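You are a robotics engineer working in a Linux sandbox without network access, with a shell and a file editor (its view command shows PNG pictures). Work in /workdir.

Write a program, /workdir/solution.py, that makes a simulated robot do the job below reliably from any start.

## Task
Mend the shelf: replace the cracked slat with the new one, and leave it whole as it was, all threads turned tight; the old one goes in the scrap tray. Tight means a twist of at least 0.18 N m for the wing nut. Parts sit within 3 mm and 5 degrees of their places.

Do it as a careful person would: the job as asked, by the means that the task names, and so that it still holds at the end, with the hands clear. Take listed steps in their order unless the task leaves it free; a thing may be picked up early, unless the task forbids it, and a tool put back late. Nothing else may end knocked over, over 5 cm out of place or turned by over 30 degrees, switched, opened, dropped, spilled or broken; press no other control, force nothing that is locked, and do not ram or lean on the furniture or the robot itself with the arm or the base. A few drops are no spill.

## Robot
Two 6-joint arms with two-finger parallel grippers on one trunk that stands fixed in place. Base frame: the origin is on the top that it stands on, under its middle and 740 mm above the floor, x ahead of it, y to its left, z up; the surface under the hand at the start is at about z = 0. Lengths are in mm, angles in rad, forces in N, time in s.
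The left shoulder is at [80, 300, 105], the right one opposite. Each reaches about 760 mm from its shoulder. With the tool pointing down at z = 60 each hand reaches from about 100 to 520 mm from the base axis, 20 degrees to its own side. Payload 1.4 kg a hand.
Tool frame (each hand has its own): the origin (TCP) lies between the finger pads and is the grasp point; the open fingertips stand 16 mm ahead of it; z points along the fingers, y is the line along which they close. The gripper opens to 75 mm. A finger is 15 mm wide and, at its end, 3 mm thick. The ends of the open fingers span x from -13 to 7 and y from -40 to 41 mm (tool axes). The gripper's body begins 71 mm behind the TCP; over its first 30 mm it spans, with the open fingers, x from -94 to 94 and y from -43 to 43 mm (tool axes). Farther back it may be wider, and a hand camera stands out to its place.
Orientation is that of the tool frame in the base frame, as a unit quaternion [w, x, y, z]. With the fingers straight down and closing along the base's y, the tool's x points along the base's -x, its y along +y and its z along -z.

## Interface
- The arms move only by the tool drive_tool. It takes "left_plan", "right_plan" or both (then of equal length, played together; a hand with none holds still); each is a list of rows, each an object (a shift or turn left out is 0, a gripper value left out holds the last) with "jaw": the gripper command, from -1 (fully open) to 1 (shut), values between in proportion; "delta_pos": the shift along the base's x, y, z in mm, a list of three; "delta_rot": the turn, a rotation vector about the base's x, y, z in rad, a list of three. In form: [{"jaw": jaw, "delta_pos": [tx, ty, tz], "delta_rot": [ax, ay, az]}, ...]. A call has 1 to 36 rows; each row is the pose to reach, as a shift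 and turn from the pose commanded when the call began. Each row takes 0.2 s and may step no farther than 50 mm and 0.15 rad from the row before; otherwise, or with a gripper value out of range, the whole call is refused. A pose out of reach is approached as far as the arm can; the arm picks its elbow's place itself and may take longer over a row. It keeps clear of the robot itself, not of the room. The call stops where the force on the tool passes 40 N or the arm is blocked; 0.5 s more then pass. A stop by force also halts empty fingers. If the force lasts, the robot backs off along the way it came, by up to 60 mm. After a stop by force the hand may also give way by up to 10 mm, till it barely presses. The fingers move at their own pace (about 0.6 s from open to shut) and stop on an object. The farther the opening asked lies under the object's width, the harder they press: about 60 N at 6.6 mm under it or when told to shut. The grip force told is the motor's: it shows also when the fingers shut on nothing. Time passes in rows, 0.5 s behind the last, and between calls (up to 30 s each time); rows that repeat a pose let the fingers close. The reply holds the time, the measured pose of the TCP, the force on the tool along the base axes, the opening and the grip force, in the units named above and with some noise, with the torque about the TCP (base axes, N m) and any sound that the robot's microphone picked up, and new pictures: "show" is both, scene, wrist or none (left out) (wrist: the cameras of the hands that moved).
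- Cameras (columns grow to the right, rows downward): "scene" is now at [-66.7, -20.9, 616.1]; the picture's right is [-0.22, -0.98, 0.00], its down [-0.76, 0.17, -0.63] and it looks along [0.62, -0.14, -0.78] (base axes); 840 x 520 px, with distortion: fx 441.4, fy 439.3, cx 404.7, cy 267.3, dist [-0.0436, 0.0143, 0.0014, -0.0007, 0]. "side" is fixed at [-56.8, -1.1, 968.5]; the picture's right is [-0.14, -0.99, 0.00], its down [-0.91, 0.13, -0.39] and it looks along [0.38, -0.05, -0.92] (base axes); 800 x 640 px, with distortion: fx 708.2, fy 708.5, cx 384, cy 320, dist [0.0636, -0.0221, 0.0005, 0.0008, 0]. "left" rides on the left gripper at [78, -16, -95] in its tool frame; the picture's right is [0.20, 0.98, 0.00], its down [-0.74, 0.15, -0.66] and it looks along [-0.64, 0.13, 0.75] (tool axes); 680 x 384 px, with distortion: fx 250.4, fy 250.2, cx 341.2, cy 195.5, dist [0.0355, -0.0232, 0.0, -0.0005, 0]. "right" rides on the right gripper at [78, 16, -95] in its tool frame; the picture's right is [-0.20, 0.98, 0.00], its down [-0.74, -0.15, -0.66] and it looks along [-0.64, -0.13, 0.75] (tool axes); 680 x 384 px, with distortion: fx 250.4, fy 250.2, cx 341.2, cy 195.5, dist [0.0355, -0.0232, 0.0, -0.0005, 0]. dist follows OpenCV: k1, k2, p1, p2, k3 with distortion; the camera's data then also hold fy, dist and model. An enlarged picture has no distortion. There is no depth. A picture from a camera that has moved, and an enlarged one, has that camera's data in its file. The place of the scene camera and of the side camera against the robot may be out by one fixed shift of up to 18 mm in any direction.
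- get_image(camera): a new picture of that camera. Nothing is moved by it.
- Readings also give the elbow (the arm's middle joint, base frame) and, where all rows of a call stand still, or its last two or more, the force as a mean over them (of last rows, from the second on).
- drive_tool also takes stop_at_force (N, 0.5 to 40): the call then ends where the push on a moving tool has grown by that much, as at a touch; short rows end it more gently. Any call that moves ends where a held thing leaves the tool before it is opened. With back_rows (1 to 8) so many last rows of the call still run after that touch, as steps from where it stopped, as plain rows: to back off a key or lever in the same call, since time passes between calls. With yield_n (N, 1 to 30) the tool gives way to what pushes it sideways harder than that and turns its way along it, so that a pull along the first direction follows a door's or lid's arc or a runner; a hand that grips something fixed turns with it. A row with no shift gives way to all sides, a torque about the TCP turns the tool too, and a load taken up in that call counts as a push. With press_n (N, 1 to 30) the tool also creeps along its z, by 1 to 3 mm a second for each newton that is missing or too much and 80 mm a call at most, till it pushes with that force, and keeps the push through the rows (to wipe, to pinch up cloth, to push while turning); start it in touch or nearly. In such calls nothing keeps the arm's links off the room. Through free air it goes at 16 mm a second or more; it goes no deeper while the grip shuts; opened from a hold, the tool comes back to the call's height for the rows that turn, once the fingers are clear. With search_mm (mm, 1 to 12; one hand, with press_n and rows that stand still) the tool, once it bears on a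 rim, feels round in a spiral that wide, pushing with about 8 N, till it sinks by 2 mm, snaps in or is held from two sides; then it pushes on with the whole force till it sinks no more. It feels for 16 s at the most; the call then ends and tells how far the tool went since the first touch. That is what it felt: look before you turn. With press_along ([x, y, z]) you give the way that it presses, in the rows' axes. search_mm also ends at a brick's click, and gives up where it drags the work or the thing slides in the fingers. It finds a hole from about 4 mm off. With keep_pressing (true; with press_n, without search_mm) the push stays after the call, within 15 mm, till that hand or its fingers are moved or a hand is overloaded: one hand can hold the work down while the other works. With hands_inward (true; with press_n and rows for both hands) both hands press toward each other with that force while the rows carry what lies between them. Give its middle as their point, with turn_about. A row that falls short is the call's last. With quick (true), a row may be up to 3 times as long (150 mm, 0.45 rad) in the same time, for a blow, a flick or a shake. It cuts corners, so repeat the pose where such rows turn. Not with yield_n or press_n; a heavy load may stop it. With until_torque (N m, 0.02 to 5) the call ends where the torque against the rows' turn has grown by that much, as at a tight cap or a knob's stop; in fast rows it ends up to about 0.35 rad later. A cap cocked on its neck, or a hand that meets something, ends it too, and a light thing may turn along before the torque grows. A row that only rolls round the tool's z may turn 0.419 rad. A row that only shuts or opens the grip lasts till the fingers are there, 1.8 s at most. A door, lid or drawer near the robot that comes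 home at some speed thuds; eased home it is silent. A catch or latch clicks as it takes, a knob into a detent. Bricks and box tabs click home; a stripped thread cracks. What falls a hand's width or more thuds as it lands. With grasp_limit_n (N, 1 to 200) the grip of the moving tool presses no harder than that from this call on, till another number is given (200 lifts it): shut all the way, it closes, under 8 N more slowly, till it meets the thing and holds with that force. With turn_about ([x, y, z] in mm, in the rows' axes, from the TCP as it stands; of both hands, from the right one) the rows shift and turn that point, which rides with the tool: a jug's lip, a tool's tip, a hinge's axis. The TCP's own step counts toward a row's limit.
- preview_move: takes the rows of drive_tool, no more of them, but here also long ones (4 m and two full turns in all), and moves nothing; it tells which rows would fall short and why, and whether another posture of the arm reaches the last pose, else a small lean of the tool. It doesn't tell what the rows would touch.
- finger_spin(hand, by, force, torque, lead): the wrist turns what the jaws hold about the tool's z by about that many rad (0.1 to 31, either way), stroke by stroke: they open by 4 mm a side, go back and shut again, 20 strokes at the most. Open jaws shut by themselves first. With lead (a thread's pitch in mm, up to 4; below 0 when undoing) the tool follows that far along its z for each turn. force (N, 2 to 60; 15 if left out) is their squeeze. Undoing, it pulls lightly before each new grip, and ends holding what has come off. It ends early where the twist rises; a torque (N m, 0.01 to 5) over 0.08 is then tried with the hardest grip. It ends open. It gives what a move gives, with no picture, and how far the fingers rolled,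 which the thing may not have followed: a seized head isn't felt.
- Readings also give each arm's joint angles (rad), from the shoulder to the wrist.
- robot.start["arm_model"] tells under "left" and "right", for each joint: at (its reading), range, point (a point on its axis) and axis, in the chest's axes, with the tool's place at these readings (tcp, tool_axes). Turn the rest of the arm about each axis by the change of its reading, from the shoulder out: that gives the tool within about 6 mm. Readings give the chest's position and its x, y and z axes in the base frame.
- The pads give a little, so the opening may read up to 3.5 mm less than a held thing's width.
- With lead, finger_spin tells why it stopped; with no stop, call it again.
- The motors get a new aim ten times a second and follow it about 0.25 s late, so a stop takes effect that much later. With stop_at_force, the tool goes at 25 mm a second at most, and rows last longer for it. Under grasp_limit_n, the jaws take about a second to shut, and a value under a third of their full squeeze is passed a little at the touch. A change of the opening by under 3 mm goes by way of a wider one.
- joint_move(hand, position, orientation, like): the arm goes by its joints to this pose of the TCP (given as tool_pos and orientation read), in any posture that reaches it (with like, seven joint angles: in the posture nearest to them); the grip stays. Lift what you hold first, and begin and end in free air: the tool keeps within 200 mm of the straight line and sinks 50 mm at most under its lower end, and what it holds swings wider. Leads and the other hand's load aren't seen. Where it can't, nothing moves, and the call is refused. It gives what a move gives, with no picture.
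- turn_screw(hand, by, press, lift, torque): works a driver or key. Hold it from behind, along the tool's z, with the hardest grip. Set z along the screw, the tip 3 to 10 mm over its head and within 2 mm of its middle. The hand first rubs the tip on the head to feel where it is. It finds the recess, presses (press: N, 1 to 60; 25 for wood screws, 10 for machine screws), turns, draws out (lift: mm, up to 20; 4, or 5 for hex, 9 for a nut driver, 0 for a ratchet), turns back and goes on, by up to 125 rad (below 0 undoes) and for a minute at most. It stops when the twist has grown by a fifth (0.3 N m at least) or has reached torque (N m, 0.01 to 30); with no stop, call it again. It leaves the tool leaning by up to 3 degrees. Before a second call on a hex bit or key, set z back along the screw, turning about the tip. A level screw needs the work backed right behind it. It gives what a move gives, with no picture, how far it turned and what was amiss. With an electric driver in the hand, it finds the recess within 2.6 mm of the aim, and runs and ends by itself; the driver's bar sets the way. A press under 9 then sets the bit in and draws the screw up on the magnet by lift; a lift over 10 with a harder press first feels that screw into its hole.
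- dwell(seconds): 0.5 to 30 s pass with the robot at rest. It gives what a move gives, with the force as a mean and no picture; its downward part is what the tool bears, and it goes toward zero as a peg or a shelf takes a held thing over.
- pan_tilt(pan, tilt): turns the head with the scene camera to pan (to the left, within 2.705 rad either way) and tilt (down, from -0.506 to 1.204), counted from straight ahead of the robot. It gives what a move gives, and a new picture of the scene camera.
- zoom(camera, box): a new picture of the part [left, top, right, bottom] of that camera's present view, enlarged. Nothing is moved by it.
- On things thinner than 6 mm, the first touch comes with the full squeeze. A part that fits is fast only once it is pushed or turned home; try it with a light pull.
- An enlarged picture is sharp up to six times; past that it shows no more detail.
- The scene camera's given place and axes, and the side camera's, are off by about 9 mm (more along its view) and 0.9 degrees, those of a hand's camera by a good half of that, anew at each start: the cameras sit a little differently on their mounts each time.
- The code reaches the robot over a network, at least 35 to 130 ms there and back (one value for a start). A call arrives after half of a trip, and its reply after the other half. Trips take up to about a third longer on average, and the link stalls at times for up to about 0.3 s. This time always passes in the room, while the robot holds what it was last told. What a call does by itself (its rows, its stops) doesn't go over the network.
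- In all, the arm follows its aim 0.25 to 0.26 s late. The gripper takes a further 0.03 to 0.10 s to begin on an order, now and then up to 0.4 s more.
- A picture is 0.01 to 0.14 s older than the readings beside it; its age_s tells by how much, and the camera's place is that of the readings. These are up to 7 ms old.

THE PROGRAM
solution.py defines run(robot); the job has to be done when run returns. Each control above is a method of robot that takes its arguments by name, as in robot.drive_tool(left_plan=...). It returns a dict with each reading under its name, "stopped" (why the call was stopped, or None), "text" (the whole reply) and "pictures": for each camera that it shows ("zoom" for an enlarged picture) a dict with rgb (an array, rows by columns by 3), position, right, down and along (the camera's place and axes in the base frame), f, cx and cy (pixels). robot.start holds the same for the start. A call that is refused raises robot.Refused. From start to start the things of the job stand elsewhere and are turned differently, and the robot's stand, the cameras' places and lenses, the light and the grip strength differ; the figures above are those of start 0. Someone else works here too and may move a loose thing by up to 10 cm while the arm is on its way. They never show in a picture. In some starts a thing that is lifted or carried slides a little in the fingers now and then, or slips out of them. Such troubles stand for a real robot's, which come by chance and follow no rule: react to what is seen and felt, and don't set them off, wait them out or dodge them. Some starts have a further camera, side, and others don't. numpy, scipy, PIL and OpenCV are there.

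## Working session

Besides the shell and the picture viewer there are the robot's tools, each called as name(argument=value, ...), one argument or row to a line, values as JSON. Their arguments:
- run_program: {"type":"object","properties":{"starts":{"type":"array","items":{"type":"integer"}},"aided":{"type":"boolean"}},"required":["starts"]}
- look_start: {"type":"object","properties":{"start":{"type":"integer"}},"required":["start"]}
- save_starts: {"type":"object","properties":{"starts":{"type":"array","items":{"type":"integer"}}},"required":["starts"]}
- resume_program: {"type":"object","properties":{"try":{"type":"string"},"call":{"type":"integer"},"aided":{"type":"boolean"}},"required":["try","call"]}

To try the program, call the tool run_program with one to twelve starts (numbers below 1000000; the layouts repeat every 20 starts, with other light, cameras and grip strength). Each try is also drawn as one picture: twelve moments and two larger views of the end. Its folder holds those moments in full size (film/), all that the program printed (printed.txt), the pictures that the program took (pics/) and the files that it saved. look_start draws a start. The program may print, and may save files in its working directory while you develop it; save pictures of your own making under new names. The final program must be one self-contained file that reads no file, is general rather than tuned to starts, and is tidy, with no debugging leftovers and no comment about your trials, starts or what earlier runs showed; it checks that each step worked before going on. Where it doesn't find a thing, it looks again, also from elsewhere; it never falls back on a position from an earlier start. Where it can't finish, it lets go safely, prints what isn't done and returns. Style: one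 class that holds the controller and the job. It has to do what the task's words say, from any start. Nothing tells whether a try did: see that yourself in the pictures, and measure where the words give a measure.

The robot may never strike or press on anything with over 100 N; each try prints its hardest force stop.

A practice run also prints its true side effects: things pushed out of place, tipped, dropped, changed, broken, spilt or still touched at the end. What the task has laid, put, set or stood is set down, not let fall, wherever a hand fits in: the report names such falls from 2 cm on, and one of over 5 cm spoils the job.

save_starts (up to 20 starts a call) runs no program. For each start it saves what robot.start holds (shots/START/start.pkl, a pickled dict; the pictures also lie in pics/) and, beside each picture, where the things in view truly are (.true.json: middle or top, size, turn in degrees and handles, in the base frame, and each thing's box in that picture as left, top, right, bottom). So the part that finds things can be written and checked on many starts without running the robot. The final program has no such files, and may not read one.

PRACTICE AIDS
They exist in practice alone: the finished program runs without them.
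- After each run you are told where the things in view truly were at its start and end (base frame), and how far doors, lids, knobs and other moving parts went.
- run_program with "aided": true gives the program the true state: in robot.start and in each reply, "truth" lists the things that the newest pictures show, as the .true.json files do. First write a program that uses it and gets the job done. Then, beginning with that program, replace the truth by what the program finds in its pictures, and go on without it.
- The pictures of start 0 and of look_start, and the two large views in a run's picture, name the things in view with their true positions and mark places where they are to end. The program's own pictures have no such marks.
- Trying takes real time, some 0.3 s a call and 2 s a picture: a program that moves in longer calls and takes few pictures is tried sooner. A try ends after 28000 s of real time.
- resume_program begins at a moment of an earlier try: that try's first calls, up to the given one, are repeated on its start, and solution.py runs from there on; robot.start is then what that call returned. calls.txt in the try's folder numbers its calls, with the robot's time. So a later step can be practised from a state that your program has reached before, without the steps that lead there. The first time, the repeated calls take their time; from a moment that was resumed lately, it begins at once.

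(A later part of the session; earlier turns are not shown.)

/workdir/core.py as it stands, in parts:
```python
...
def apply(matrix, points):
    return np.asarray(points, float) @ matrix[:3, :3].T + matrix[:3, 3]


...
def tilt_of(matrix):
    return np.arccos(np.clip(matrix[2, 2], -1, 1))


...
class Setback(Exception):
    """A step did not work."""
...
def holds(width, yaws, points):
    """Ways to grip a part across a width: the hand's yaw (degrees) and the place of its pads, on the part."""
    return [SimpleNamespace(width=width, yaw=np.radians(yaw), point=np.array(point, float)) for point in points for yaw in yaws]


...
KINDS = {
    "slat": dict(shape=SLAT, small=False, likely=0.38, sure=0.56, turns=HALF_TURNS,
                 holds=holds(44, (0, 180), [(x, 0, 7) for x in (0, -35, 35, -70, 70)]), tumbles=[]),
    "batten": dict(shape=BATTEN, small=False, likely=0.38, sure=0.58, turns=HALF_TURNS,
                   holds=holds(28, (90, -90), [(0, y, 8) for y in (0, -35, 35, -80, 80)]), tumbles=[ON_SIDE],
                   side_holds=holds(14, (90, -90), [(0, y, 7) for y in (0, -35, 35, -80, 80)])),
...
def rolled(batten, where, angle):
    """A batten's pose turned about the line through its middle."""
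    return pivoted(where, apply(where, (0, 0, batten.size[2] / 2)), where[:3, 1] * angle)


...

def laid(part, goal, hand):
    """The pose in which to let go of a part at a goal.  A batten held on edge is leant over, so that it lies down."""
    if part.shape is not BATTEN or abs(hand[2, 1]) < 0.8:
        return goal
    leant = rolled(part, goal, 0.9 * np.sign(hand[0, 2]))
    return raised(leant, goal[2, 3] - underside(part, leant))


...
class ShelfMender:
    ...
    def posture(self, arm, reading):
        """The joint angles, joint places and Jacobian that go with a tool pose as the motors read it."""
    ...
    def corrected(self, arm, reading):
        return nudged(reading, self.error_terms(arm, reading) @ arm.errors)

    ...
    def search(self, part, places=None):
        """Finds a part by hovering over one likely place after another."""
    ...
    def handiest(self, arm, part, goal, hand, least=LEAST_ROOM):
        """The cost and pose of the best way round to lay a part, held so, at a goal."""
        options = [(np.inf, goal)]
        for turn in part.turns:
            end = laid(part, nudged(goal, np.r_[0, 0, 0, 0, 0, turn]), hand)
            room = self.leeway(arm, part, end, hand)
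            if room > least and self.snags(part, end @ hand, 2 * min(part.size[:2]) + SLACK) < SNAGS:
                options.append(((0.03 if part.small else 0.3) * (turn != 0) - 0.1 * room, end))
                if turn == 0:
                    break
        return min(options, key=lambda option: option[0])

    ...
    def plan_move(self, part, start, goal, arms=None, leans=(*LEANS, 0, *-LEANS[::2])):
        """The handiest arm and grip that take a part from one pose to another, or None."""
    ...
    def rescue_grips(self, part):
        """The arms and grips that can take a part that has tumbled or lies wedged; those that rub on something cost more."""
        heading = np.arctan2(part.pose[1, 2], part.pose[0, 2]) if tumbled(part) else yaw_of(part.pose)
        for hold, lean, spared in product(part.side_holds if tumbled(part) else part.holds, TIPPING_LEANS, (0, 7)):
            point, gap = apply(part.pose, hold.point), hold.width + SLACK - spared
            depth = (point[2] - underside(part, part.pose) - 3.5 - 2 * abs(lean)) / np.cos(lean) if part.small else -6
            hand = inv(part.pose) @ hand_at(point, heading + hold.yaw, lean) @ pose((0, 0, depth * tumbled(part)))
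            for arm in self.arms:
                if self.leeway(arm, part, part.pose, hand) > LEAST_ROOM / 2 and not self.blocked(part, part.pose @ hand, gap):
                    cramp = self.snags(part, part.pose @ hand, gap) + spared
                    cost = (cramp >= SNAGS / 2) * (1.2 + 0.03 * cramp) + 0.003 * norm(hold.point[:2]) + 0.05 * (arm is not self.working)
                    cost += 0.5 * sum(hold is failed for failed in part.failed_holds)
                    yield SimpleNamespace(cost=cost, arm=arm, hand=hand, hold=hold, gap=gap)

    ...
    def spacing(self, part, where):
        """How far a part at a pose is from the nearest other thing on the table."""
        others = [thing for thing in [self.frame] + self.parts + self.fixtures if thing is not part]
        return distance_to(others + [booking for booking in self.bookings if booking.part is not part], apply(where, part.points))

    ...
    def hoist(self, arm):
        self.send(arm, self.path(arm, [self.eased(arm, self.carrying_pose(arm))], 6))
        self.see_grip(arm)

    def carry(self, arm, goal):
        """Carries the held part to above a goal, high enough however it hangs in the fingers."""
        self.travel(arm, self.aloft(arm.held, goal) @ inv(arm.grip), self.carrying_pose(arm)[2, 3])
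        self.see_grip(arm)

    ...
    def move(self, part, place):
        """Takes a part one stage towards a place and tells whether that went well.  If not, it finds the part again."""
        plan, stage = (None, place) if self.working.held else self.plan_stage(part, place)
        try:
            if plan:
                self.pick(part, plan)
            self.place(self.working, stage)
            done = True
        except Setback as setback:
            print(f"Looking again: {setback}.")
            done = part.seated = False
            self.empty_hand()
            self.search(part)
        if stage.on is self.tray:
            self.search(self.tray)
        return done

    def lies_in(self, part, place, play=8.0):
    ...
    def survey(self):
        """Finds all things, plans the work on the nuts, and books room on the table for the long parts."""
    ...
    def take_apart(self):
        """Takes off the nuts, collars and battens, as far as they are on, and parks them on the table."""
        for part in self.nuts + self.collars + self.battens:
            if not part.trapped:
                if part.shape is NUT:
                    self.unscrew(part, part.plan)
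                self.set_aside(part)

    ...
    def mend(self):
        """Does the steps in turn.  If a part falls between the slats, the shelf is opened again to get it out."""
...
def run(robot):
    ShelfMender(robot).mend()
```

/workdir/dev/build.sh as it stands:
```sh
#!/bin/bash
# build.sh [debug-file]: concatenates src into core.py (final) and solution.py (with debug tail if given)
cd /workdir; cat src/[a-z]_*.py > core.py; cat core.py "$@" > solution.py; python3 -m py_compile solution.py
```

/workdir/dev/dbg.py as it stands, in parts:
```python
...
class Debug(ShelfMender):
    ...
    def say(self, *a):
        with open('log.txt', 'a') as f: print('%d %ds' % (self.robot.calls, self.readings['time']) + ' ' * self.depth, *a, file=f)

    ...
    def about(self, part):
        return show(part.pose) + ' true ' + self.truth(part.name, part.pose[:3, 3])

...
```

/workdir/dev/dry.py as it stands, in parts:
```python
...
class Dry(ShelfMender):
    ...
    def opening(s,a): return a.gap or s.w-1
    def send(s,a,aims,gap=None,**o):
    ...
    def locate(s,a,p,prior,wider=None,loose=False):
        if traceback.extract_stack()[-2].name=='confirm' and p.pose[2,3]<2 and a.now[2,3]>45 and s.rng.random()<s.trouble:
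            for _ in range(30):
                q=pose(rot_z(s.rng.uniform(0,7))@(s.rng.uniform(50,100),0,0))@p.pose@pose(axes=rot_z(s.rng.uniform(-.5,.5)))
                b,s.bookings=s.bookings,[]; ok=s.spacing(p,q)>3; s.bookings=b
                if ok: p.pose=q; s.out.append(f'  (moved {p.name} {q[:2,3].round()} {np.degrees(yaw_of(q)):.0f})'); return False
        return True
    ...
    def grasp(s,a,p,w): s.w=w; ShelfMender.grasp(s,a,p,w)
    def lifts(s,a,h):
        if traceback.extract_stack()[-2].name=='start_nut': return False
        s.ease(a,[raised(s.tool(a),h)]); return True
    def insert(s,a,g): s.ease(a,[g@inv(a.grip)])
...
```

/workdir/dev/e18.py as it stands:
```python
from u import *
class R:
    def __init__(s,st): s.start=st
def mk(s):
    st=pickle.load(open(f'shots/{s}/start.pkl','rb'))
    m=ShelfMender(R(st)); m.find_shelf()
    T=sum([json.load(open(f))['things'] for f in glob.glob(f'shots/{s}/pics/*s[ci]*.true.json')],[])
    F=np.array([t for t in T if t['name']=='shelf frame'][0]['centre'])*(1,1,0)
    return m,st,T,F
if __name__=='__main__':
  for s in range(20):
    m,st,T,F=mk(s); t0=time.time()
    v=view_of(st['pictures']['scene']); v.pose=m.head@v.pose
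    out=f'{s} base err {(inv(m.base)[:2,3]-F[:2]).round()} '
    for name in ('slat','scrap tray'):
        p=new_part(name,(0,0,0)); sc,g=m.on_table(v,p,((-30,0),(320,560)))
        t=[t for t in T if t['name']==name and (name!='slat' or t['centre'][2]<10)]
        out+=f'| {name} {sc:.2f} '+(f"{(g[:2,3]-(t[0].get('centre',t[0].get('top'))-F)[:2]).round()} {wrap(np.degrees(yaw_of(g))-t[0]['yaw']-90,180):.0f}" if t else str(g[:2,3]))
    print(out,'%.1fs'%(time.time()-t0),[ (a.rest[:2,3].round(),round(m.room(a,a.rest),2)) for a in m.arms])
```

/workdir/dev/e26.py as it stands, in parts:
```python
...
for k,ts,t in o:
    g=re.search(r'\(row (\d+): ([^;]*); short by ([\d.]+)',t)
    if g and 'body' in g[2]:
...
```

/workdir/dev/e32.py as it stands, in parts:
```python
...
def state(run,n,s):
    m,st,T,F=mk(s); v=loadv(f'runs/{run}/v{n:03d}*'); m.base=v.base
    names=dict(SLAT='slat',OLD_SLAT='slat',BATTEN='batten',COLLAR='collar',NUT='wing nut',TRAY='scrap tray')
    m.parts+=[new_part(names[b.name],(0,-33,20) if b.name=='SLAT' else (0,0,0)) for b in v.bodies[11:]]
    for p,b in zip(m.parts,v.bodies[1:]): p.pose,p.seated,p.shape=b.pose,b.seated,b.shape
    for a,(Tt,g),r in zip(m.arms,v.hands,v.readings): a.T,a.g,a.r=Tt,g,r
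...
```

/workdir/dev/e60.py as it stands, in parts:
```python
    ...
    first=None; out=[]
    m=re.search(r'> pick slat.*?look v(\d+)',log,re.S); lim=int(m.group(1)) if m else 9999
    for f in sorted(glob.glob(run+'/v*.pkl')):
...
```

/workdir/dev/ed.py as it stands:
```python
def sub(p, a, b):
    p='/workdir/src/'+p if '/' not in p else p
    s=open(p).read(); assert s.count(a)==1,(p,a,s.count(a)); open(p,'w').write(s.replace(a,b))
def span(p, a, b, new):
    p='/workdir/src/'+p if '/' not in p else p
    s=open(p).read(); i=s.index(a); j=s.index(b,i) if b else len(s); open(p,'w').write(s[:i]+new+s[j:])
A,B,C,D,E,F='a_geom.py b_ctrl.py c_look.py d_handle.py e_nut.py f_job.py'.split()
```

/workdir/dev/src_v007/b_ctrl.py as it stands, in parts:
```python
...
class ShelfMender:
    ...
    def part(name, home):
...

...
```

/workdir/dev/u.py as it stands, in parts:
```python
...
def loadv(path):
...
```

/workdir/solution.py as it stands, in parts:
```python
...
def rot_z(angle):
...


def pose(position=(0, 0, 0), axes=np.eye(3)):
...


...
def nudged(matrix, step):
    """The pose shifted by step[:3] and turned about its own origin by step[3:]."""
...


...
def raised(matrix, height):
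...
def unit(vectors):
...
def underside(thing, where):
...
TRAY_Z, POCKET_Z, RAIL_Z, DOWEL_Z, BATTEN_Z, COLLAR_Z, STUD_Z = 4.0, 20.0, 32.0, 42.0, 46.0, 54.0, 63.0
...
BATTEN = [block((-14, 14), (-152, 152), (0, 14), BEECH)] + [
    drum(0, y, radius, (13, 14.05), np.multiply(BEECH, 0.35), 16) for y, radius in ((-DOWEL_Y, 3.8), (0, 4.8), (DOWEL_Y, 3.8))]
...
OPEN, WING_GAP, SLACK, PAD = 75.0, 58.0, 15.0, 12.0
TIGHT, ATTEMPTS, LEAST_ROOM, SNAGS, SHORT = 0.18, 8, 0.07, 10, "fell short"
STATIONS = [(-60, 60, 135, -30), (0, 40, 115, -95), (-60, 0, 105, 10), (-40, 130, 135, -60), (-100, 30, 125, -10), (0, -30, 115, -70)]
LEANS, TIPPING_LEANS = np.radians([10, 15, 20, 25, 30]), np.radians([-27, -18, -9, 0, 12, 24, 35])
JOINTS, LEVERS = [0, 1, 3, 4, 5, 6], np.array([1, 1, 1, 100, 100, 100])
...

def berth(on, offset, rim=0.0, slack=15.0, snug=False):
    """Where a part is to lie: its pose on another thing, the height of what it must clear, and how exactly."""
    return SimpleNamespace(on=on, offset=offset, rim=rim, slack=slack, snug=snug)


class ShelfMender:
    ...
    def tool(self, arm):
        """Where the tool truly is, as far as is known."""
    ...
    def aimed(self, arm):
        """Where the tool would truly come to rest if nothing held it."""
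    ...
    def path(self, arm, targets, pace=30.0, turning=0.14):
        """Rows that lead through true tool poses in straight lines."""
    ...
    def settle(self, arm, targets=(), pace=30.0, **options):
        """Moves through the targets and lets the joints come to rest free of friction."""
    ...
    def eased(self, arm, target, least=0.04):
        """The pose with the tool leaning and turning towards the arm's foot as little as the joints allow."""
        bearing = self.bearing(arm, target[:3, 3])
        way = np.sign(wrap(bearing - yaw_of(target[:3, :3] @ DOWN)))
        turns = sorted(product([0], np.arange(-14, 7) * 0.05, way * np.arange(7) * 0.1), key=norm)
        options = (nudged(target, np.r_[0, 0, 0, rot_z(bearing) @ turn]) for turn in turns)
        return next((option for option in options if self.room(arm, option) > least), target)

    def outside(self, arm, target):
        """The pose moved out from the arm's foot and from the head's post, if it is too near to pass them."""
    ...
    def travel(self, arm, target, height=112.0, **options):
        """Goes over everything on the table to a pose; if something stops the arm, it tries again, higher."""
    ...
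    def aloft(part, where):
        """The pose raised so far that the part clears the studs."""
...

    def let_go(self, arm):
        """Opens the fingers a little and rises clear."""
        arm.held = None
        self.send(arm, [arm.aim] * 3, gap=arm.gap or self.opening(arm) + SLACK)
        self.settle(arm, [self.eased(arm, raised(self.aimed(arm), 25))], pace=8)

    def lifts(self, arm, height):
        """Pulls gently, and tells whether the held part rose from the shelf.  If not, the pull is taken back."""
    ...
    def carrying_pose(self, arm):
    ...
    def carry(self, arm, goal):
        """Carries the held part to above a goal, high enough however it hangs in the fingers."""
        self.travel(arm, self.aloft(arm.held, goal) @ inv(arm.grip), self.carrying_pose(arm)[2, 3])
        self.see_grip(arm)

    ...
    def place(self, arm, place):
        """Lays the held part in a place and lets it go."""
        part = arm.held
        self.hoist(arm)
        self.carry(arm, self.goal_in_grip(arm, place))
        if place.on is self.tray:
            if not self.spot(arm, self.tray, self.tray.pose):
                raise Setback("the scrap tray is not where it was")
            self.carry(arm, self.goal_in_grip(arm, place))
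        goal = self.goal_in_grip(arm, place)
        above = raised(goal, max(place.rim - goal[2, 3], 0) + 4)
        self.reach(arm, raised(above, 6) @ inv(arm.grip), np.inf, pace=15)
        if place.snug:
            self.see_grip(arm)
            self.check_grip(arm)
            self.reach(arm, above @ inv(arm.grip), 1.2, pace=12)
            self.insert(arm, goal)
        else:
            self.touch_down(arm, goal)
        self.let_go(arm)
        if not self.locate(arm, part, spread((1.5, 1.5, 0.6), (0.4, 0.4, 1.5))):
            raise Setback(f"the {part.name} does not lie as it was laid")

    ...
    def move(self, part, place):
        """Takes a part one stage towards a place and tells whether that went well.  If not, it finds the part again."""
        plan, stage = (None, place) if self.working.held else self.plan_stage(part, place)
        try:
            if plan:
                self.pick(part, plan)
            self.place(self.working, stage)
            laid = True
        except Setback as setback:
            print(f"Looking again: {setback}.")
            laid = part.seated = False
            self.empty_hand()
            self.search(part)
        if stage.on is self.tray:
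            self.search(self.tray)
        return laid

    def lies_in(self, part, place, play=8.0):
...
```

```bash
cd /workdir && cat > dev/e83.py <<'EOF'
"""every grasp of a batten in a run: hand pose relative to true batten"""
from e32 import *
import re
for log in sorted(glob.glob('runs/%s_*/log.txt'%sys.argv[1])):
    L=open(log).read().split('\n'); run=log[5:-8]
    for i,l in enumerate(L):
        if 'missed the batten' in l or ('< grasp' in l and 'batten' in ''.join(L[i-3:i])):
            j=max(k for k in range(i) if ' fit v' in L[k]); n=int(re.search(r'fit v(\d+)',L[j])[1])
            e=[x for x in L[j-3:j] if '< ease' in x][0]; miss=np.array(re.search(r'\[(.*?)\]',e)[1].split(),float)[:3]
            v=loadv(f'runs/{run}/v{n:03d}*'); P=v.parts[v.tag][1]; c=apply(P,(0,0,7))
            if abs(c[0])>165 or (tilt_of(P)<.03 and abs(abs(c[0])-94)<2): continue
            T,g=min(v.hands,key=lambda h:norm(h[0][:3,3]-c))
            print(run[4:],l.split()[0],'MISS' if 'missed' in l else 'ok  ',n,'est',c.round(),round(np.degrees(tilt_of(P))),L[j].split('true')[1],'pad',apply(T,(0,0,12)).round(),'lean %d gap %d'%(np.degrees(np.arcsin(-T[2,0])),g),miss.round())
EOF
python3 dev/e83.py 021 | sed 's/\. / /g; s/\.\]/]/g; s/  */ /g'
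```

```text
start0 179 MISS 55 est [76 -1 46] 90 [75 0 32] y0 t90 pad [76 -3 66] lean 12 gap 29 [-0 -1 13]
start0 190 ok 58 est [76 -1 46] 90 [76 0 32] y0 t90 pad [ 76 -36 51] lean -9 gap 29 [-1 -1 -1]
start0 256 MISS 79 est [148 -1 14] 16 [149 0 0] y-2 t154 pad [150 79 24] lean 10 gap 42 [-1 1 7]
start0 290 MISS 87 est [156 -45 15] 32 pad [156 -47 30] lean 11 gap 42 [-1 -2 13]
start1 207 ok 64 est [77 -2 46] 90 [77 -2 32] y0 t90 pad [ 77 -38 53] lean 23 gap 28 [-0 0 1]
start1 266 ok 82 est [145 3 15] 89 [147 3 0] y1 t90 pad [146 8 22] lean 34 gap 29 [ 0 -0 2]
start1 289 ok 88 est [ 60 283 16] 51 [ 63 286 0] y90 t90 pad [ 60 282 25] lean 12 gap 28 [1 1 2]
start1 309 MISS 94 est [ 59 273 16] 51 [ 63 270 0] y89 t0 pad [ 57 274 24] lean 12 gap 28 [1 1 2]
start1 319 ok 97 est [ 62 273 8] 1 [ 63 270 0] y89 t0 pad [ 61 273 9] lean 15 gap 42 [-1 -0 1]
start1 342 ok 104 est [148 -1 15] 90 [149 0 0] y0 t90 pad [148 36 22] lean 24 gap 29 [-1 -0 1]
start1 363 ok 110 est [ 94 282 19] 52 [ 63 284 0] y90 t90 pad [ 60 281 23] lean 11 gap 28 [ 0 1 -1]
start1 388 ok 117 est [ 28 271 8] 1 [ 30 269 0] y90 t180 pad [ 31 271 9] lean 15 gap 43 [ 2 -0 0]
start1 414 ok 124 est [151 0 15] 90 [151 1 0] y0 t90 pad [149 -37 22] lean 24 gap 29 [-2 0 2]
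start1 468 ok 141 est [151 -1 15] 90 [152 1 0] y0 t90 pad [150 -37 22] lean 24 gap 29 [-2 0 2]
start1 493 ok 149 est [-156 -48 15] 90 [-154 -47 0] y0 t90 pad [-155 -47 22] lean 12 gap 29 [-0 -1 1]
start1 548 ok 167 est [150 2 15] 89 [151 3 0] y-1 t90 pad [149 -35 23] lean 23 gap 29 [-0 -0 2]
start11 259 ok 79 est [78 -4 46] 90 [77 -2 32] y0 t90 pad [ 79 -35 52] lean 35 gap 29 [1 0 2]
start11 281 ok 85 est [-158 -2 18] 51 [-154 -1 0] y0 t90 pad [-159 -2 23] lean 0 gap 28 [-0 -0 -1]
start11 331 ok 100 est [141 -2 16] 29 [143 -1 0] y4 t42 pad [140 -5 26] lean -27 gap 42 [ 0 -2 8]
start11 349 ok 103 est [155 3 15] 89 [154 5 0] y4 t90 pad [149 87 23] lean 34 gap 29 [0 0 3]
start11 375 ok 111 est [-153 -1 15] 89 [-152 -1 0] y1 t90 pad [-153 -0 23] lean 0 gap 29 [-0 -0 2]
start11 464 MISS 137 est [163 -0 22] 56 [159 0 0] y1 t0 pad [160 -3 31] lean -27 gap 29 [-0 0 2]
start12 173 ok 54 est [-75 1 47] 90 [-75 1 32] y0 t90 pad [-75 36 52] lean 0 gap 29 [-1 -1 -1]
start12 196 MISS 60 est [ 58 -322 16] 51 [ 60 -319 0] y-89 t0 pad [ 57 -322 25] lean 0 gap 28 [-1 0 3]
start12 206 ok 63 est [ 59 -322 8] 0 [ 60 -319 0] y-89 t0 pad [ 60 -322 9] lean 10 gap 42 [ 0 -1 0]
start12 277 ok 86 est [-163 57 8] 0 [-163 57 0] y2 t0 pad [-163 58 11] lean 10 gap 43 [0 0 2]
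start13 232 ok 72 est [77 -2 46] 90 [77 -1 32] y0 t90 pad [ 78 -37 55] lean 12 gap 28 [2 0 3]
start13 301 ok 92 est [143 2 15] 89 [144 1 0] y0 t90 pad [144 0 26] lean 35 gap 29 [0 1 6]
start13 356 ok 108 est [139 0 18] 5 [143 1 2] y0 t173 pad [139 2 22] lean 27 gap 42 [-1 -0 2]
start13 440 ok 132 est [148 3 15] 89 [148 3 0] y0 t90 pad [147 87 31] lean -26 gap 28 [-2 1 9]
start13 465 MISS 138 est [-39 221 17] 51 [-38 219 0] y89 t0 pad [-39 220 25] lean -8 gap 28 [0 0 2]
start13 476 ok 141 est [-39 220 7] 0 [-38 219 0] y89 t0 pad [-72 219 10] lean 30 gap 42 [ 2 -1 1]
start13 503 ok 149 est [150 1 15] 89 [151 0 0] y-2 t90 pad [150 -84 29] lean 35 gap 28 [ 2 -0 8]
start13 555 ok 165 est [153 3 14] 90 [154 3 0] y-1 t90 pad [152 -34 25] lean 35 gap 29 [-1 1 5]
start13 583 ok 173 est [-151 19 15] 89 [-151 2 0] y-1 t90 pad [-152 3 21] lean 0 gap 29 [-1 -0 1]
start14 257 ok 80 est [75 -2 46] 90 [74 -1 32] y0 t90 pad [72 -6 54] lean 24 gap 29 [-2 -1 2]
start14 328 ok 100 est [141 2 18] 36 [140 3 0] y-1 t39 pad [141 36 30] lean -27 gap 43 [ 0 -1 12]
start14 401 ok 122 est [-159 189 8] 0 [-159 190 0] y0 t0 pad [-159 190 10] lean 25 gap 42 [-1 1 2]
start14 446 ok 134 est [142 0 16] 37 [142 1 0] y-1 t143 pad [141 2 33] lean -27 gap 42 [-1 0 15]
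start14 467 ok 137 est [151 -2 17] 91 [150 -1 0] y-2 t90 pad [156 80 27] lean -27 gap 29 [ 1 -1 5]
start2 184 ok 57 est [78 -2 46] 90 [77 -2 32] y0 t90 pad [ 80 -37 57] lean 0 gap 28 [2 0 5]
start2 205 MISS 63 est [ 61 -321 16] 51 [ 61 -320 0] y-90 t180 pad [ 61 -321 24] lean 12 gap 28 [ 2 -1 3]
start2 215 ok 66 est [ 62 -320 8] 0 [ 61 -320 0] y-90 t180 pad [ 63 -320 9] lean 9 gap 43 [ 0 -0 -0]
start2 271 MISS 83 est [149 -2 9] 1 [149 -1 0] y-4 t180 pad [149 0 20] lean 26 gap 34 [-0 1 10]
start2 285 ok 86 est [151 -1 8] 3 [150 -1 0] y-4 t180 pad [143 -80 15] lean 9 gap 33 [-3 -0 4]
start2 334 ok 102 est [157 1 15] 90 [157 0 0] y-3 t90 pad [155 -2 31] lean -27 gap 28 [-2 -0 10]
start3 165 ok 50 est [-73 -1 47] 90 [-74 -1 32] y0 t90 pad [-71 3 55] lean 0 gap 29 [3 3 2]
start3 192 ok 57 est [ -87 -418 8] 0 [ -87 -417 0] y241 t0 pad [ -86 -418 11] lean 10 gap 43 [ 0 -0 2]
start5 170 ok 51 est [78 -3 47] 90 [77 -1 32] y0 t90 pad [ 79 -36 52] lean -8 gap 29 [ 1 -0 1]
start5 241 MISS 73 est [151 1 18] 89 [153 3 0] y4 t135 pad [149 35 28] lean -17 gap 29 [0 0 3]
start5 255 MISS 76 est [149 3 17] 15 [148 3 0] y3 t152 pad [148 4 24] lean -18 gap 42 [-2 1 6]
start5 268 ok 79 est [150 4 9] 1 pad [141 84 19] lean -20 gap 43 [-2 -1 8]
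start5 290 ok 85 est [-165 -25 10] 1 [-164 -23 0] y180 t180 pad [-164 -25 11] lean 10 gap 43 [1 0 0]
start5 322 ok 93 est [155 6 10] 4 [153 5 0] y5 t0 pad [146 86 16] lean -9 gap 34 [-2 -0 6]
start5 371 MISS 107 est [148 3 18] 4 [152 6 0] y5 t180 pad [149 3 21] lean 21 gap 43 [-1 -1 2]
start5 387 MISS 110 est [154 11 16] 5 pad [148 45 23] lean -17 gap 42 [-3 -0 3]
start5 400 MISS 113 est [155 6 12] 2 pad [145 86 21] lean -20 gap 42 [-3 -0 6]
start5 432 MISS 120 est [154 6 17] 3 pad [157 -28 21] lean 27 gap 34 [1 1 2]
start6 221 ok 66 est [-75 4 48] 85 [-76 1 32] y0 t90 pad [-71 6 56] lean 12 gap 29 [2 3 2]
start6 245 ok 73 est [ 58 -402 9] 0 [ 57 -398 0] y-26 t0 pad [ 60 -402 11] lean 10 gap 43 [ 1 -0 2]
start6 271 ok 83 est [-147 -3 16] 89 [-147 -3 0] y2 t90 pad [-147 -2 23] lean -8 gap 29 [-0 1 1]
start6 290 MISS 89 est [ 58 -400 17] 50 [ 57 -397 0] y-30 t0 pad [ 59 -397 23] lean -26 gap 28 [-0 0 1]
start6 303 ok 92 est [ 58 -400 8] 0 [ 57 -397 0] y-30 t0 pad [ 60 -401 10] lean 9 gap 42 [ 1 -2 1]
start6 333 ok 102 est [-161 -5 8] 0 [-161 -4 0] y-7 t0 pad [-161 -7 12] lean 10 gap 42 [-0 -1 4]
start6 353 ok 108 est [ 10 277 8] 0 [ 10 275 0] y90 t0 pad [ 12 277 10] lean 10 gap 42 [ 2 -1 2]
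start6 392 ok 121 est [ 12 275 8] 0 [ 12 273 0] y90 t0 pad [ 13 275 9] lean 10 gap 42 [1 0 0]
start6 468 ok 143 est [ 11 -425 9] 0 [ 12 -422 0] y-60 t0 pad [ 12 -426 11] lean 9 gap 42 [ 1 -1 1]
start7 170 ok 51 est [-76 0 47] 89 [-76 0 32] y1 t90 pad [-74 -37 54] lean 34 gap 28 [1 1 2]
start7 230 MISS 70 est [-162 -395 16] 50 [-163 -394 0] y269 t0 pad [-160 -396 22] lean -8 gap 28 [ 1 -1 1]
start7 240 ok 73 est [-163 -395 7] 0 [-163 -394 0] y269 t0 pad [-163 -394 9] lean 9 gap 42 [-1 0 1]
start8 177 ok 52 est [-77 -0 47] 89 [-77 0 32] y0 t90 pad [-77 -33 52] lean 35 gap 28 [-0 -0 0]
start8 332 ok 103 est [-154 -2 8] 0 [-155 -1 0] y3 t0 pad [-155 0 10] lean 10 gap 42 [-1 1 1]
start8 372 ok 116 est [-156 2 16] 90 [-156 2 0] y2 t90 pad [-156 -1 22] lean -8 gap 29 [ 1 -2 0]
```

```bash
cd /workdir && grep -h "would meet" runs/021_start*/log.txt | wc -l; cat > dev/e84.py <<'EOF'
from e32 import *
import re
rows=[]
for log in sorted(glob.glob('runs/021_*/log.txt')):
    L=open(log).read().split('\n'); run=log[5:-8]; seen=set()
    for i,l in enumerate(L):
        if 'would meet' in l or 'short by' in l:
            j=max(k for k in range(i) if ' look v' in L[k]); n=int(re.search(r'look v(\d+)',L[j])[1]); a='rl'.index(L[j].split('look v')[1].split()[1])
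            if n in seen: continue
            seen.add(n)
            m,v=state(run,n,int(run.split('start')[1])%20); arm=m.arms[a]; p=m.posture(arm,arm.r)
            print(run,l.split()[0],apply(inv(m.base),np.vstack([p.places[2:5],arm.r[:3,3]])).round().tolist(),l.split('(row')[-1][:60])
EOF
python3 dev/e84.py; dev/L 021_start6 491 499; dev/L 021_start13 360 375
```

```text
38
021_start1 215 [[70.0, -404.0, 338.0], [45.0, -153.0, 320.0], [41.0, -117.0, 255.0], [141.0, -81.0, 120.0]]  4: the arm would meet the robot's body; short by 8.0 mm and
021_start1 422 [[71.0, -402.0, 339.0], [44.0, -152.0, 318.0], [41.0, -117.0, 253.0], [141.0, -81.0, 118.0]]  4: the arm would meet the robot's body; short by 6.0 mm and
021_start1 476 [[70.0, -402.0, 339.0], [45.0, -152.0, 316.0], [41.0, -117.0, 251.0], [141.0, -82.0, 115.0]]  3: the arm would meet the robot's body; short by 3.0 mm and
021_start1 556 [[69.0, -401.0, 340.0], [46.0, -151.0, 317.0], [43.0, -116.0, 252.0], [143.0, -82.0, 116.0]]  4: the arm would meet the robot's body; short by 8.0 mm and
021_start5 298 [[241.0, -234.0, 305.0], [474.0, -150.0, 352.0], [477.0, -149.0, 278.0], [496.0, -134.0, 108.0]]  1: the arm can't take that pose from this posture; short by
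021_start5 350 [[241.0, -233.0, 304.0], [473.0, -146.0, 353.0], [476.0, -145.0, 280.0], [497.0, -130.0, 109.0]]  1: the arm can't take that pose from this posture; short by
021_start6 413 [[34.0, -425.0, 324.0], [85.0, -181.0, 287.0], [94.0, -139.0, 226.0], [97.0, -78.0, 66.0]]  2: the arm would meet the robot's body; short by 7.0 mm and
021_start6 415 [[37.0, -413.0, 332.0], [85.0, -177.0, 257.0], [94.0, -135.0, 196.0], [97.0, -75.0, 35.0]]  1: the arm would meet the robot's body; short by 17.0 mm an
021_start6 424 [[34.0, -421.0, 326.0], [86.0, -178.0, 286.0], [95.0, -137.0, 225.0], [96.0, -77.0, 64.0]]  3: the arm would meet the robot's body; short by 7.0 mm and
021_start6 426 [[37.0, -412.0, 332.0], [85.0, -176.0, 257.0], [94.0, -134.0, 197.0], [97.0, -72.0, 36.0]]  1: the arm would meet the robot's body; short by 18.0 mm an
021_start6 435 [[37.0, -421.0, 327.0], [84.0, -176.0, 285.0], [92.0, -135.0, 224.0], [95.0, -74.0, 63.0]]  2: the arm would meet the robot's body; short by 6.0 mm and
021_start6 437 [[37.0, -413.0, 332.0], [86.0, -177.0, 257.0], [95.0, -135.0, 197.0], [97.0, -73.0, 37.0]]  1: the arm would meet the robot's body; short by 18.0 mm an
021_start6 446 [[41.0, -401.0, 338.0], [87.0, -157.0, 295.0], [94.0, -121.0, 231.0], [96.0, -74.0, 65.0]]  8: the arm would meet the robot's body; short by 5.0 mm and
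021_start6 448 [[44.0, -386.0, 346.0], [87.0, -155.0, 255.0], [94.0, -118.0, 191.0], [97.0, -72.0, 26.0]]  1: the arm would meet the robot's body; short by 6.0 mm and
021_start7 177 [[76.0, -428.0, 323.0], [45.0, -179.0, 295.0], [39.0, -135.0, 236.0], [135.0, -76.0, 106.0]]  5: the arm would meet the robot's body; short by 3.0 mm and
021_start7 186 [[78.0, -423.0, 326.0], [42.0, -175.0, 293.0], [36.0, -133.0, 233.0], [133.0, -77.0, 102.0]]  5: the arm would meet the robot's body; short by 3.0 mm and
021_start8 184 [[82.0, 435.0, 318.0], [42.0, 186.0, 301.0], [34.0, 140.0, 244.0], [133.0, 76.0, 118.0]]  6: the arm would meet the robot's body; short by 12.0 mm an
021_start8 193 [[82.0, 431.0, 320.0], [40.0, 183.0, 296.0], [33.0, 139.0, 238.0], [132.0, 77.0, 111.0]]  6: the arm would meet the robot's body; short by 11.0 mm an
021_start8 379 [[58.0, 285.0, 369.0], [26.0, 41.0, 315.0], [29.0, 59.0, 244.0], [127.0, 123.0, 117.0]]  4: the arm would meet the robot's body; short by 3.0 mm and
021_start8 391 [[58.0, 285.0, 369.0], [29.0, 41.0, 311.0], [31.0, 59.0, 239.0], [130.0, 123.0, 114.0]]  6: the arm would meet the robot's body; short by 15.0 mm an
021_start8 412 [[56.0, 247.0, 367.0], [38.0, 4.0, 302.0], [40.0, 32.0, 234.0], [130.0, 120.0, 116.0]]  8: the arm would meet the robot's body; short by 6.0 mm and
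491 1380s    on_table 0.89 [-190.6 -2.1 0.0 y5.8 t0.0]
491 1380s    choose v152 batten True 0.97/168 0.96/167 guess [-190.6 -2.1 0.0 y5.8 t0.0] [-186.1 0.9 0.3 y4.1 t0.1] true [-186.    1.    0.] y4 t0
491 1380s !! LANDED batten [-186.1 0.9 0.3 y4.1 t0.1] true [-186.    1.    0.] y4 t0
491 1380s == checkpoint 10
491 1380s  > set_aside batten
491 1380s   > pick batten
494 1398s     fit v153 batten True 1.00/69 0.74/40 0.72/36 [-212.5 71.7 1.2 y4.3 t0.3] true [-213.   72.    0.] y5 t0
494 1398s   !! SETBACK in pick the batten needs another grip (gap 34.5)
494 1398s   > empty_hand
496 1403s   > search batten
498 1410s     on_table 0.97 [-212.5 71.7 0.0 y4.3 t0.0]
498 1410s     choose v154 batten True 0.91/181 0.92/182 guess [-212.5 71.7 0.0 y4.3 t0.0] [-213.3 71.5 0.5 y4.6 t0.1] true [-213.   72.    0.] y5 t0
498 1410s   > plan_rescue batten
498 1410s   !! SETBACK in plan_rescue the batten lies where it cannot be gripped (gap 74.2)
498 1410s !! LOST batten the batten lies where it cannot be gripped [-213.3 71.5 0.5 y4.6 t0.1] true [-213.   72.    0.] y5 t0
498 1410s  > empty_hand

360 973s    < lifts True [140.5 -5.5 28.0 y-1.8 t5.2] true [141.  -4.  18.] y0 t174 gap 27.1 F [-3.6 -0.7 -1.4] Tz -0.01
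360 973s   > place right
362 976s      fit v110 batten False 0.45/56 0.35/43 0.33/36 [139.7 -6.0 95.1 y-1.7 t5.6] true [140.  -4.  85.] y0 t173
362 976s    < hoist None [139.7 -6.0 95.1 y-1.7 t5.6] true [140.  -4.  85.] y0 t173 gap 27.1 F [-8.1 -3.4 -3.7] Tz 0.00
364 984s      fit v111 batten False 0.54/50 0.50/38 0.46/41 [-188.5 -0.3 83.7 y-0.3 t0.4] true [-186.    2.   67.] y1 t176
364 984s    < carry None [-188.5 -0.3 83.7 y-0.3 t0.4] true [-186.    2.   67.] y1 t176 gap 27.1 F [-0.4  1.3  0.2] Tz 0.02
365 989s    < reach None [-0.6 -0.3  0.1 -0.  -0.2  0.1]
366 992s    < ease None [ 0.4  2.7  8.2  1.3 -0.4  0.3][-189.5 3.1 9.4 y0.3 t1.4] true [-186.    5.    0.] y2 t178 gap 27.1 F [ 0.1 -2.7  8.8] Tz 0.04
367 994s    < ease None [ 3.4  8.6 13.9  3.1 -0.8  0.4][-186.4 9.7 8.3 y0.4 t3.2] true [-183.   11.    0.] y2 t179 gap 27.2 F [ 0.9 -0.5  8.4] Tz -0.04
367 994s   !! SETBACK in place the batten does not go down (gap 27.2)
367 994s   > empty_hand
368 999s     < ease None [-0.8 -1.7 -2.9 -0.2 -0.  -0.2][-187.2 7.9 17.3 y0.2 t2.9] true [-185.    9.    8.] y2 t179 gap 27.2 F [-0.6  0.7 -1.5] Tz -0.05
369 999s    < lifts True [-187.5 6.4 16.2 y0.2 t2.9] true [-185.    9.    8.] y2 t179 gap 27.2 F [-0.6  0.7 -1.5] Tz -0.05
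369 999s    > place right
371 1002s       fit v113 batten False 0.67/18 0.47/42 0.44/31 [-188.9 4.3 84.2 y0.4 t2.3] true [-187.    6.   75.] y2 t180
371 1002s     < hoist None [-188.9 4.3 84.2 y0.4 t2.3] true [-187.    6.   75.] y2 t180 gap 27.2 F [-0.7  0.  -2.6] Tz 0.02
373 1006s       fit v114 batten False 0.61/17 0.58/52 0.54/47 [-190.5 -0.4 81.3 y0.0 t0.1] true [-188.    1.   65.] y2 t177
373 1006s     < carry None [-190.5 -0.4 81.3 y0.0 t0.1] true [-188.    1.   65.] y2 t177 gap 27.2 F [ 1.4  2.4 -0.1] Tz -0.03
374 1011s     < reach None [0.3 0.4 1.1 0.3 0.  0.1]
375 1013s     < ease None [ 2.8  2.9  6.3  1.  -0.4 -0.1][-187.0 3.3 8.6 y-0.1 t1.0] true [-184.    5.    0.] y1 t180 gap 27.2 F [-1.2 -2.5  3.9] Tz -0.01
```

```bash
cd /workdir && cat > dev/p22.py <<'EOF'
import sys; sys.path.insert(0,'dev')
from ed import *
span(B,'def laid(','def berth(','''def leant(part, where, hand, angle):
    """The pose of a batten that the hand holds by its flat sides, rolled up towards its edge.  Other poses stay as they are."""
    if part.shape is not BATTEN or abs(hand[2, 1]) < 0.8:
        return where
    end = rolled(part, where, angle * np.sign(hand[0, 2]))
    return raised(end, underside(part, where) - underside(part, end))


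''')
sub(B,'''LEANS, TIPPING_LEANS = np.radians([10, 15, 20, 25, 30]), np.radians([-27, -18, -9, 0, 12, 24, 35])''',
'''LEANS, TIPPING_LEANS, TOPPLING = np.radians([10, 15, 20, 25, 30]), np.radians([12, 0, 24, -9, 35, -18, -27]), 0.9''')
sub(D,"laid(part, nudged(goal, np.r_[0, 0, 0, 0, 0, turn]), hand)","leant(part, nudged(goal, np.r_[0, 0, 0, 0, 0, turn]), hand, TOPPLING)")
sub(D,'''        self.travel(arm, self.aloft(arm.held, goal) @ inv(arm.grip), self.carrying_pose(arm)[2, 3])
''','''        upright = leant(arm.held, goal, inv(arm.grip), np.pi / 2 - TOPPLING)
        self.travel(arm, self.aloft(arm.held, upright) @ inv(arm.grip), self.carrying_pose(arm)[2, 3])
''')
sub(D,'''        self.let_go(arm)
        if not self.locate(''','''        self.let_go(arm)
        part.pose = leant(part, part.pose, inv(arm.grip), -TOPPLING)
        if not self.locate(''')
span(D,'    def let_go','    def lifts','''    def let_go(self, arm):
        """Opens the fingers a little and rises clear, along their pads."""
        arm.held, tool = None, self.aimed(arm)
        self.send(arm, [arm.aim] * 3, gap=arm.gap or self.opening(arm) + SLACK)
        self.settle(arm, [self.eased(arm, pose(25 * unit((0, 0, 1) - tool[2, 1] * tool[:3, 1])) @ tool)], pace=8)

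''')
sub(D,"cost = (cramp >= SNAGS / 2) * (1.2 + 0.03 * cramp) + 0.003","cost = 1.2 * (cramp >= SNAGS / 2) + 0.04 * cramp + 0.002")
sub(B,'''        options = (nudged(target, np.r_[0, 0, 0, rot_z(bearing) @ turn]) for turn in turns)
''','''        options = (nudged(target, np.r_[0, 0, 0, rot_z(bearing) @ turn]) for turn in turns)
        if arm.held is not None:
            options = (raised(option, max(0, BATTEN_Z + 4 - underside(arm.held, option @ arm.grip))) for option in options)
''')
sub(B,'''as little as the joints allow."""''','''as little as the joints allow, its load kept up."""''')
sub(D,"            done = True\n","            laid = True\n")
sub(D,"done = part.seated = False","laid = part.seated = False")
sub(D,"        return done\n","        return laid\n")
EOF
python3 dev/p22.py && dev/build.sh && cp dev/final_v019.py solution.py; cat dev/e72.py dev/dry.py
```

```text
exec(open('dev/e70.py').read().split("if __name__")[0])
for run in sys.argv[1:]:
    m=load(run,9)
    b=m.battens[1]; b.seated=False
    for x,z,r in ((124,19,0),(128,19,0),(138,17,14),(140,13,25),(144,7,0)):
        b.pose=pose((x,-1,z),rot_z(0.02)@rot((0,np.radians(r),0)))@pose((0,0,-7)); t0=time.time()
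        try:
            p,pl=m.plan_stage(b,berth(m.table,next(m.parking(b)))); T=b.pose@p.hand
            print(run,x,z,r,p.arm.name,p.hold.point,round(np.degrees(p.hold.yaw)),'zaxis',T[:3,2].round(2).tolist(),p.gap,'snags',m.snags(b,T,p.gap),'room %.2f'%m.room(p.arm,T),show(pl.offset),'%.0fs'%(time.time()-t0))
        except Setback as e: print(run,x,z,r,e,'%.0fs'%(time.time()-t0))
"""kinematic stand-in: whole job, no pictures; reports rows with little room. usage: dry.py trouble seed..."""
from e18 import *
import traceback
class Dry(ShelfMender):
    def reading(s,a): return a.now if hasattr(a,'now') else ShelfMender.reading(s,a)
    def opening(s,a): return a.gap or s.w-1
    def send(s,a,aims,gap=None,**o):
        a.gap=a.gap if gap is None else gap
        names=[f.name for f in traceback.extract_stack()[-6:-1]]
        for p,q in zip([a.aim]+aims,aims):
            d=step_between(p,q); assert norm(d[:3])<=50 and norm(d[3:])<=.15,(d,names)
        rs=[s.room(a,s.corrected(a,t)) for t in aims]; k=int(np.argmin(rs))
        if rs[k]<-.035: s.out.append(f'room {rs[k]:.2f} {a.name} {"/".join(names)} at {aims[k][:3,3].round()} {np.degrees(s.posture(a,aims[k]).angles).round()} row {k}/{len(aims)}')
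        worst=0
        for t in aims[::2]:
            t=s.corrected(a,t)
            P=np.vstack([apply(t,[(x,y,z) for x in (-94,94) for y in (-45,45) for z in (-71,-110)]+[(0,40,16),(0,-40,16)])]+([apply(t@a.grip,a.held.points[::6])] if a.held else []))
            worst=max(worst,np.minimum(P[:,0]-146-0.75*P[:,2],s.lw-abs(P[:,1]-s.ly)).max())
        if worst>0: s.out.append(f'leaflet {worst:.0f} {"/".join(names)}')
        a.now=a.aim=aims[-1]; s.rows+=len(aims)
        if a.held:
            a.held.pose=s.tool(a)@a.grip
            if 'carry' in names and not a.held.small and s.rng.random()<s.trouble/3:
                p=a.held; a.held=None; p.pose=s.fallen(p,aims[s.rng.integers(len(aims))//2]@a.grip); s.out.append(f'  (slip {p.name} {p.pose[:3,3].round()} t{np.degrees(tilt_of(p.pose)):.0f})'); raise Setback('slipped')
        if 'until_torque' in o and s.rng.random()<.3: a.held.pose=levelled(a.held.pose,54); return 'torque'
    def look(s,*a): return SimpleNamespace(placed=True)
    def calibrate_camera(s,a): return True
    def locate(s,a,p,prior,wider=None,loose=False):
        if traceback.extract_stack()[-2].name=='confirm' and p.pose[2,3]<2 and a.now[2,3]>45 and s.rng.random()<s.trouble:
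            for _ in range(30):
                q=pose(rot_z(s.rng.uniform(0,7))@(s.rng.uniform(50,100),0,0))@p.pose@pose(axes=rot_z(s.rng.uniform(-.5,.5)))
                b,s.bookings=s.bookings,[]; ok=s.spacing(p,q)>3; s.bookings=b
                if ok: p.pose=q; s.out.append(f'  (moved {p.name} {q[:2,3].round()} {np.degrees(yaw_of(q)):.0f})'); return False
        return True
    def spot(s,a,p,place): return norm(p.pose[:2,3]-place[:2,3])<150
    def overviews(s): return []
    def see_nut(s,a,n): n.pose=pose((*n.home[:2,3],min(n.pose[2,3],61.4)),rot_z(yaw_of(n.pose))); return True
    def torque(s,a): return 0
    def draw_tight(s,*a): return True
    def grasp(s,a,p,w): s.w=w; ShelfMender.grasp(s,a,p,w)
    def lifts(s,a,h):
        if traceback.extract_stack()[-2].name=='start_nut': return False
        s.ease(a,[raised(s.tool(a),h)]); return True
    def insert(s,a,g): s.ease(a,[g@inv(a.grip)])
    touch_down=insert
    def find_cracked_slat(s): s.engage(min(s.arms,key=lambda a:norm(apply(s.base,a.foot)))); s.old_slat=s.slats[1]
    def find_loose(s,name,home):
        p=new_part(name,home); t=[t for t in s.T if t['name']=='slat' and t['centre'][2]<10][0]
        p.pose=pose((5,380,0)) if name!='slat' else pose((t['centre']-s.F)*(1,1,0),rot_z(np.radians(t['yaw']+90)))
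        s.parts.append(p); s.search(p); return p
import core
for seed in map(int,sys.argv[2:]):
    _,st,T,F=mk(seed%20); r=R(st); r.Refused=type('Refused',(Exception,),{}); m=Dry(r); m.T,m.F,m.out,m.rows,m.rng,m.trouble=T,F,[],0,np.random.default_rng(seed),float(sys.argv[1]); t0=time.time()
    for n in m.nuts: n.pose=raised(n.pose,5.5)
    if seed>=20:
        for a in m.arms: a.errors[:len(ERROR_SIGMA)]=0.5*ERROR_SIGMA*m.rng.normal(size=len(ERROR_SIGMA))
    L=[t for t in T if t['name']=='leaflet'][0]; m.ly,m.lw=L['centre'][1]-F[1],max(L['size'])/2+15
    core.print=lambda t:m.out.append(t)
    try: m.mend()
    except Exception: m.out.append(traceback.format_exc()[-900:])
    keep=[i for i,o in enumerate(m.out) if not o.startswith(('Looking again','Starting again','  ('))]; ev=[i for i,o in enumerate(m.out) if o.startswith('  (')]
    m.out=[o for i,o in enumerate(m.out) if i in keep or (i in ev[-1:] and 'mended' not in m.out[-1])]
    print(f'== {seed} {time.time()-t0:.0f}s',*[o for o in m.out ][-5:],sep='\n ' if len(m.out)>1 else ' ',flush=True)
```

```bash
cd /workdir && cat > dev/e85.py <<'EOF'
"""share of moves by someone that leave a parked part without a plan"""
import sys
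args=sys.argv[1:]; sys.argv=['x','0']
exec(open('dev/dry.py').read())
from multiprocessing import Pool
if 'far' in args:
    KINDS['batten']['holds']+=holds(28,(90,-90),[(0,y,8) for y in (-120,120)])
def one(seed):
    _,st,T,F=mk(seed%20); r=R(st); r.Refused=type('Refused',(Exception,),{}); m=Dry(r); m.T,m.F,m.out,m.rows,m.rng,m.trouble=T,F,[],0,np.random.default_rng(seed),0
    for n in m.nuts: n.pose=raised(n.pose,5.5)
    m.ly,m.lw=0,200; low=[99]
    send=m.send
    def s2(a,aims,*x,**k):
        if a.held and 'carry' in [f.name for f in traceback.extract_stack()]: low.append(min(underside(a.held,m.corrected(a,t)@a.grip) for t in aims))
        return send(a,aims,*x,**k)
    m.send=s2
    m.survey(); m.take_apart(); m.bookings=[]; out=f'{seed} {F[:2]} low {min(low):.0f} '
    for p in m.battens+[m.new_slat]+m.nuts+m.collars:
        home=p.pose; bad=n=0; B=[]
        while n<(10 if p.shape is BATTEN else 5):
            q=pose(rot_z(m.rng.uniform(0,7))@(m.rng.uniform(40,100),0,0))@home@pose(axes=rot_z(m.rng.uniform(-.3,.3)))
            if m.spacing(p,q)<3 or apply(inv(m.base)@q,p.points)[:,0].min()<-20: continue
            n+=1; p.pose=q
            if not m.plan_move(p,q,q) and next(m.rescue_grips(p),None) is None: bad+=1; B.append((inv(m.base)@q)[:2,3].round().tolist())
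        p.pose=home; out+=f'| {p.name[:3]} {bad} {B if B else ""}'
    print(out,flush=True)
Pool(2).map(one,range(20),1)
EOF
OMP_NUM_THREADS=1 timeout 570 python3 dev/e85.py
```

```text
0 [328. -97.] low 70 | bat 0 | bat 0 | sla 0 | win 0 | win 0 | col 2 [[35.0, -77.0], [74.0, -51.0]]| col 0 
1 [328.   3.] low 69 | bat 0 | bat 0 | sla 0 | win 1 [[163.0, -266.0]]| win 0 | col 0 | col 2 [[127.0, -273.0], [120.0, -258.0]]
3 [378. -47.] low 70 | bat 0 | bat 0 | sla 0 | win 0 | win 0 | col 0 | col 0 
2 [ 378. -147.] low 70 | bat 0 | bat 0 | sla 0 | win 0 | win 0 | col 0 | col 0 
4 [378. 153.] low 70 | bat 0 | bat 0 | sla 0 | win 1 [[81.0, 36.0]]| win 0 | col 0 | col 1 [[76.0, -50.0]]
5 [ 378. -147.] low 70 | bat 0 | bat 0 | sla 1 [[506.0, -568.0]]| win 0 | win 0 | col 0 | col 0 
6 [278. -47.] low 70 | bat 0 | bat 0 | sla 0 | win 0 | win 0 | col 0 | col 0 
7 [378. -47.] low 69 | bat 0 | bat 0 | sla 0 | win 0 | win 0 | col 0 | col 0 
8 [378.  53.] low 70 | bat 0 | bat 0 | sla 0 | win 0 | win 0 | col 0 | col 0 
9 [378. -47.] low 70 | bat 0 | bat 0 | sla 0 | win 0 | win 0 | col 0 | col 0 
10 [278. -47.] low 70 | bat 0 | bat 0 | sla 0 | win 0 | win 0 | col 0 | col 0 
11 [378.   3.] low 69 | bat 0 | bat 0 | sla 0 | win 0 | win 0 | col 0 | col 0 
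12 [378. -47.] low 69 | bat 0 | bat 0 | sla 0 | win 0 | win 0 | col 0 | col 0 
13 [378. -47.] low 70 | bat 1 [[79.0, 14.0]]| bat 0 | sla 0 | win 0 | win 0 | col 0 | col 0 
14 [378. -47.] low 69 | bat 0 | bat 0 | sla 0 | win 0 | win 0 | col 0 | col 0 
15 [278. -47.] low 70 | bat 0 | bat 1 [[80.0, 24.0]]| sla 0 | win 0 | win 0 | col 0 | col 0 
16 [378. -47.] low 69 | bat 0 | bat 0 | sla 0 | win 0 | win 0 | col 0 | col 0 
17 [378. -47.] low 70 | bat 0 | bat 0 | sla 0 | win 0 | win 0 | col 0 | col 0 
18 [378.   3.] low 70 | bat 1 [[76.0, 28.0]]| bat 0 | sla 0 | win 0 | win 0 | col 0 | col 0 
19 [378. -97.] low 69 | bat 0 | bat 0 | sla 0 | win 0 | win 0 | col 0 | col 0 
```

```bash
cd /workdir && cat > dev/x_full.py <<'EOF'

class Dropper(Debug):
    def place(self, arm, place):
        part = arm.held
        if part.shape is BATTEN and getattr(part, 'when', None) == place.snug and abs(arm.grip[1, 2]) < 0.5:
            part.when, s = None, np.sign(part.home[0, 3])
            dx = -s * self.rng.uniform(6, 11) if s < 0 or self.rng.uniform() < 0.35 else s * self.rng.uniform(4, 12)
            cost, goal = self.handiest(arm, part, part.home, inv(arm.grip))
            self.hoist(arm)
            self.carry(arm, pose((dx, 0, 0)) @ goal)
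            self.say('!! DROP', part.name, dx, self.about(part))
            arm.held = None
            self.send(arm, [arm.aim] * 4, gap=self.opening(arm) + 8)
            self.send(arm, [arm.aim] * 3, gap=0)
            raise Setback('test drop')
        return super().place(arm, place)


def run(robot):
    m = Dropper(robot)
    m.rng = np.random.default_rng(int(abs(sum(robot.start['left_tool_pos'])) * 100) + 1)
    for b in m.battens: b.when = bool(m.rng.uniform() < 0.5)
    m.mend()
EOF
(python3 dev/dry.py 0.25 22 26 30 34 > dev/o1.txt & python3 dev/dry.py 0.25 24 35 41 46 > dev/o2.txt; wait); cat dev/o1.txt dev/o2.txt; dev/build.sh dev/dbg.py dev/x_full.py
```

```text
== 22 28s The shelf is mended.
== 26 22s The shelf is mended.
== 30 22s The shelf is mended.
== 34 20s The shelf is mended.
== 24 28s The shelf is mended.
== 35 22s
   (moved batten [-209.   63.] 2)
 Stopped: the batten lies where it cannot be gripped.  Not done: putting back the battens and collars; tightening the wing nuts; taking the hands clear.
== 41 20s The shelf is mended.
== 46 19s The shelf is mended.
```

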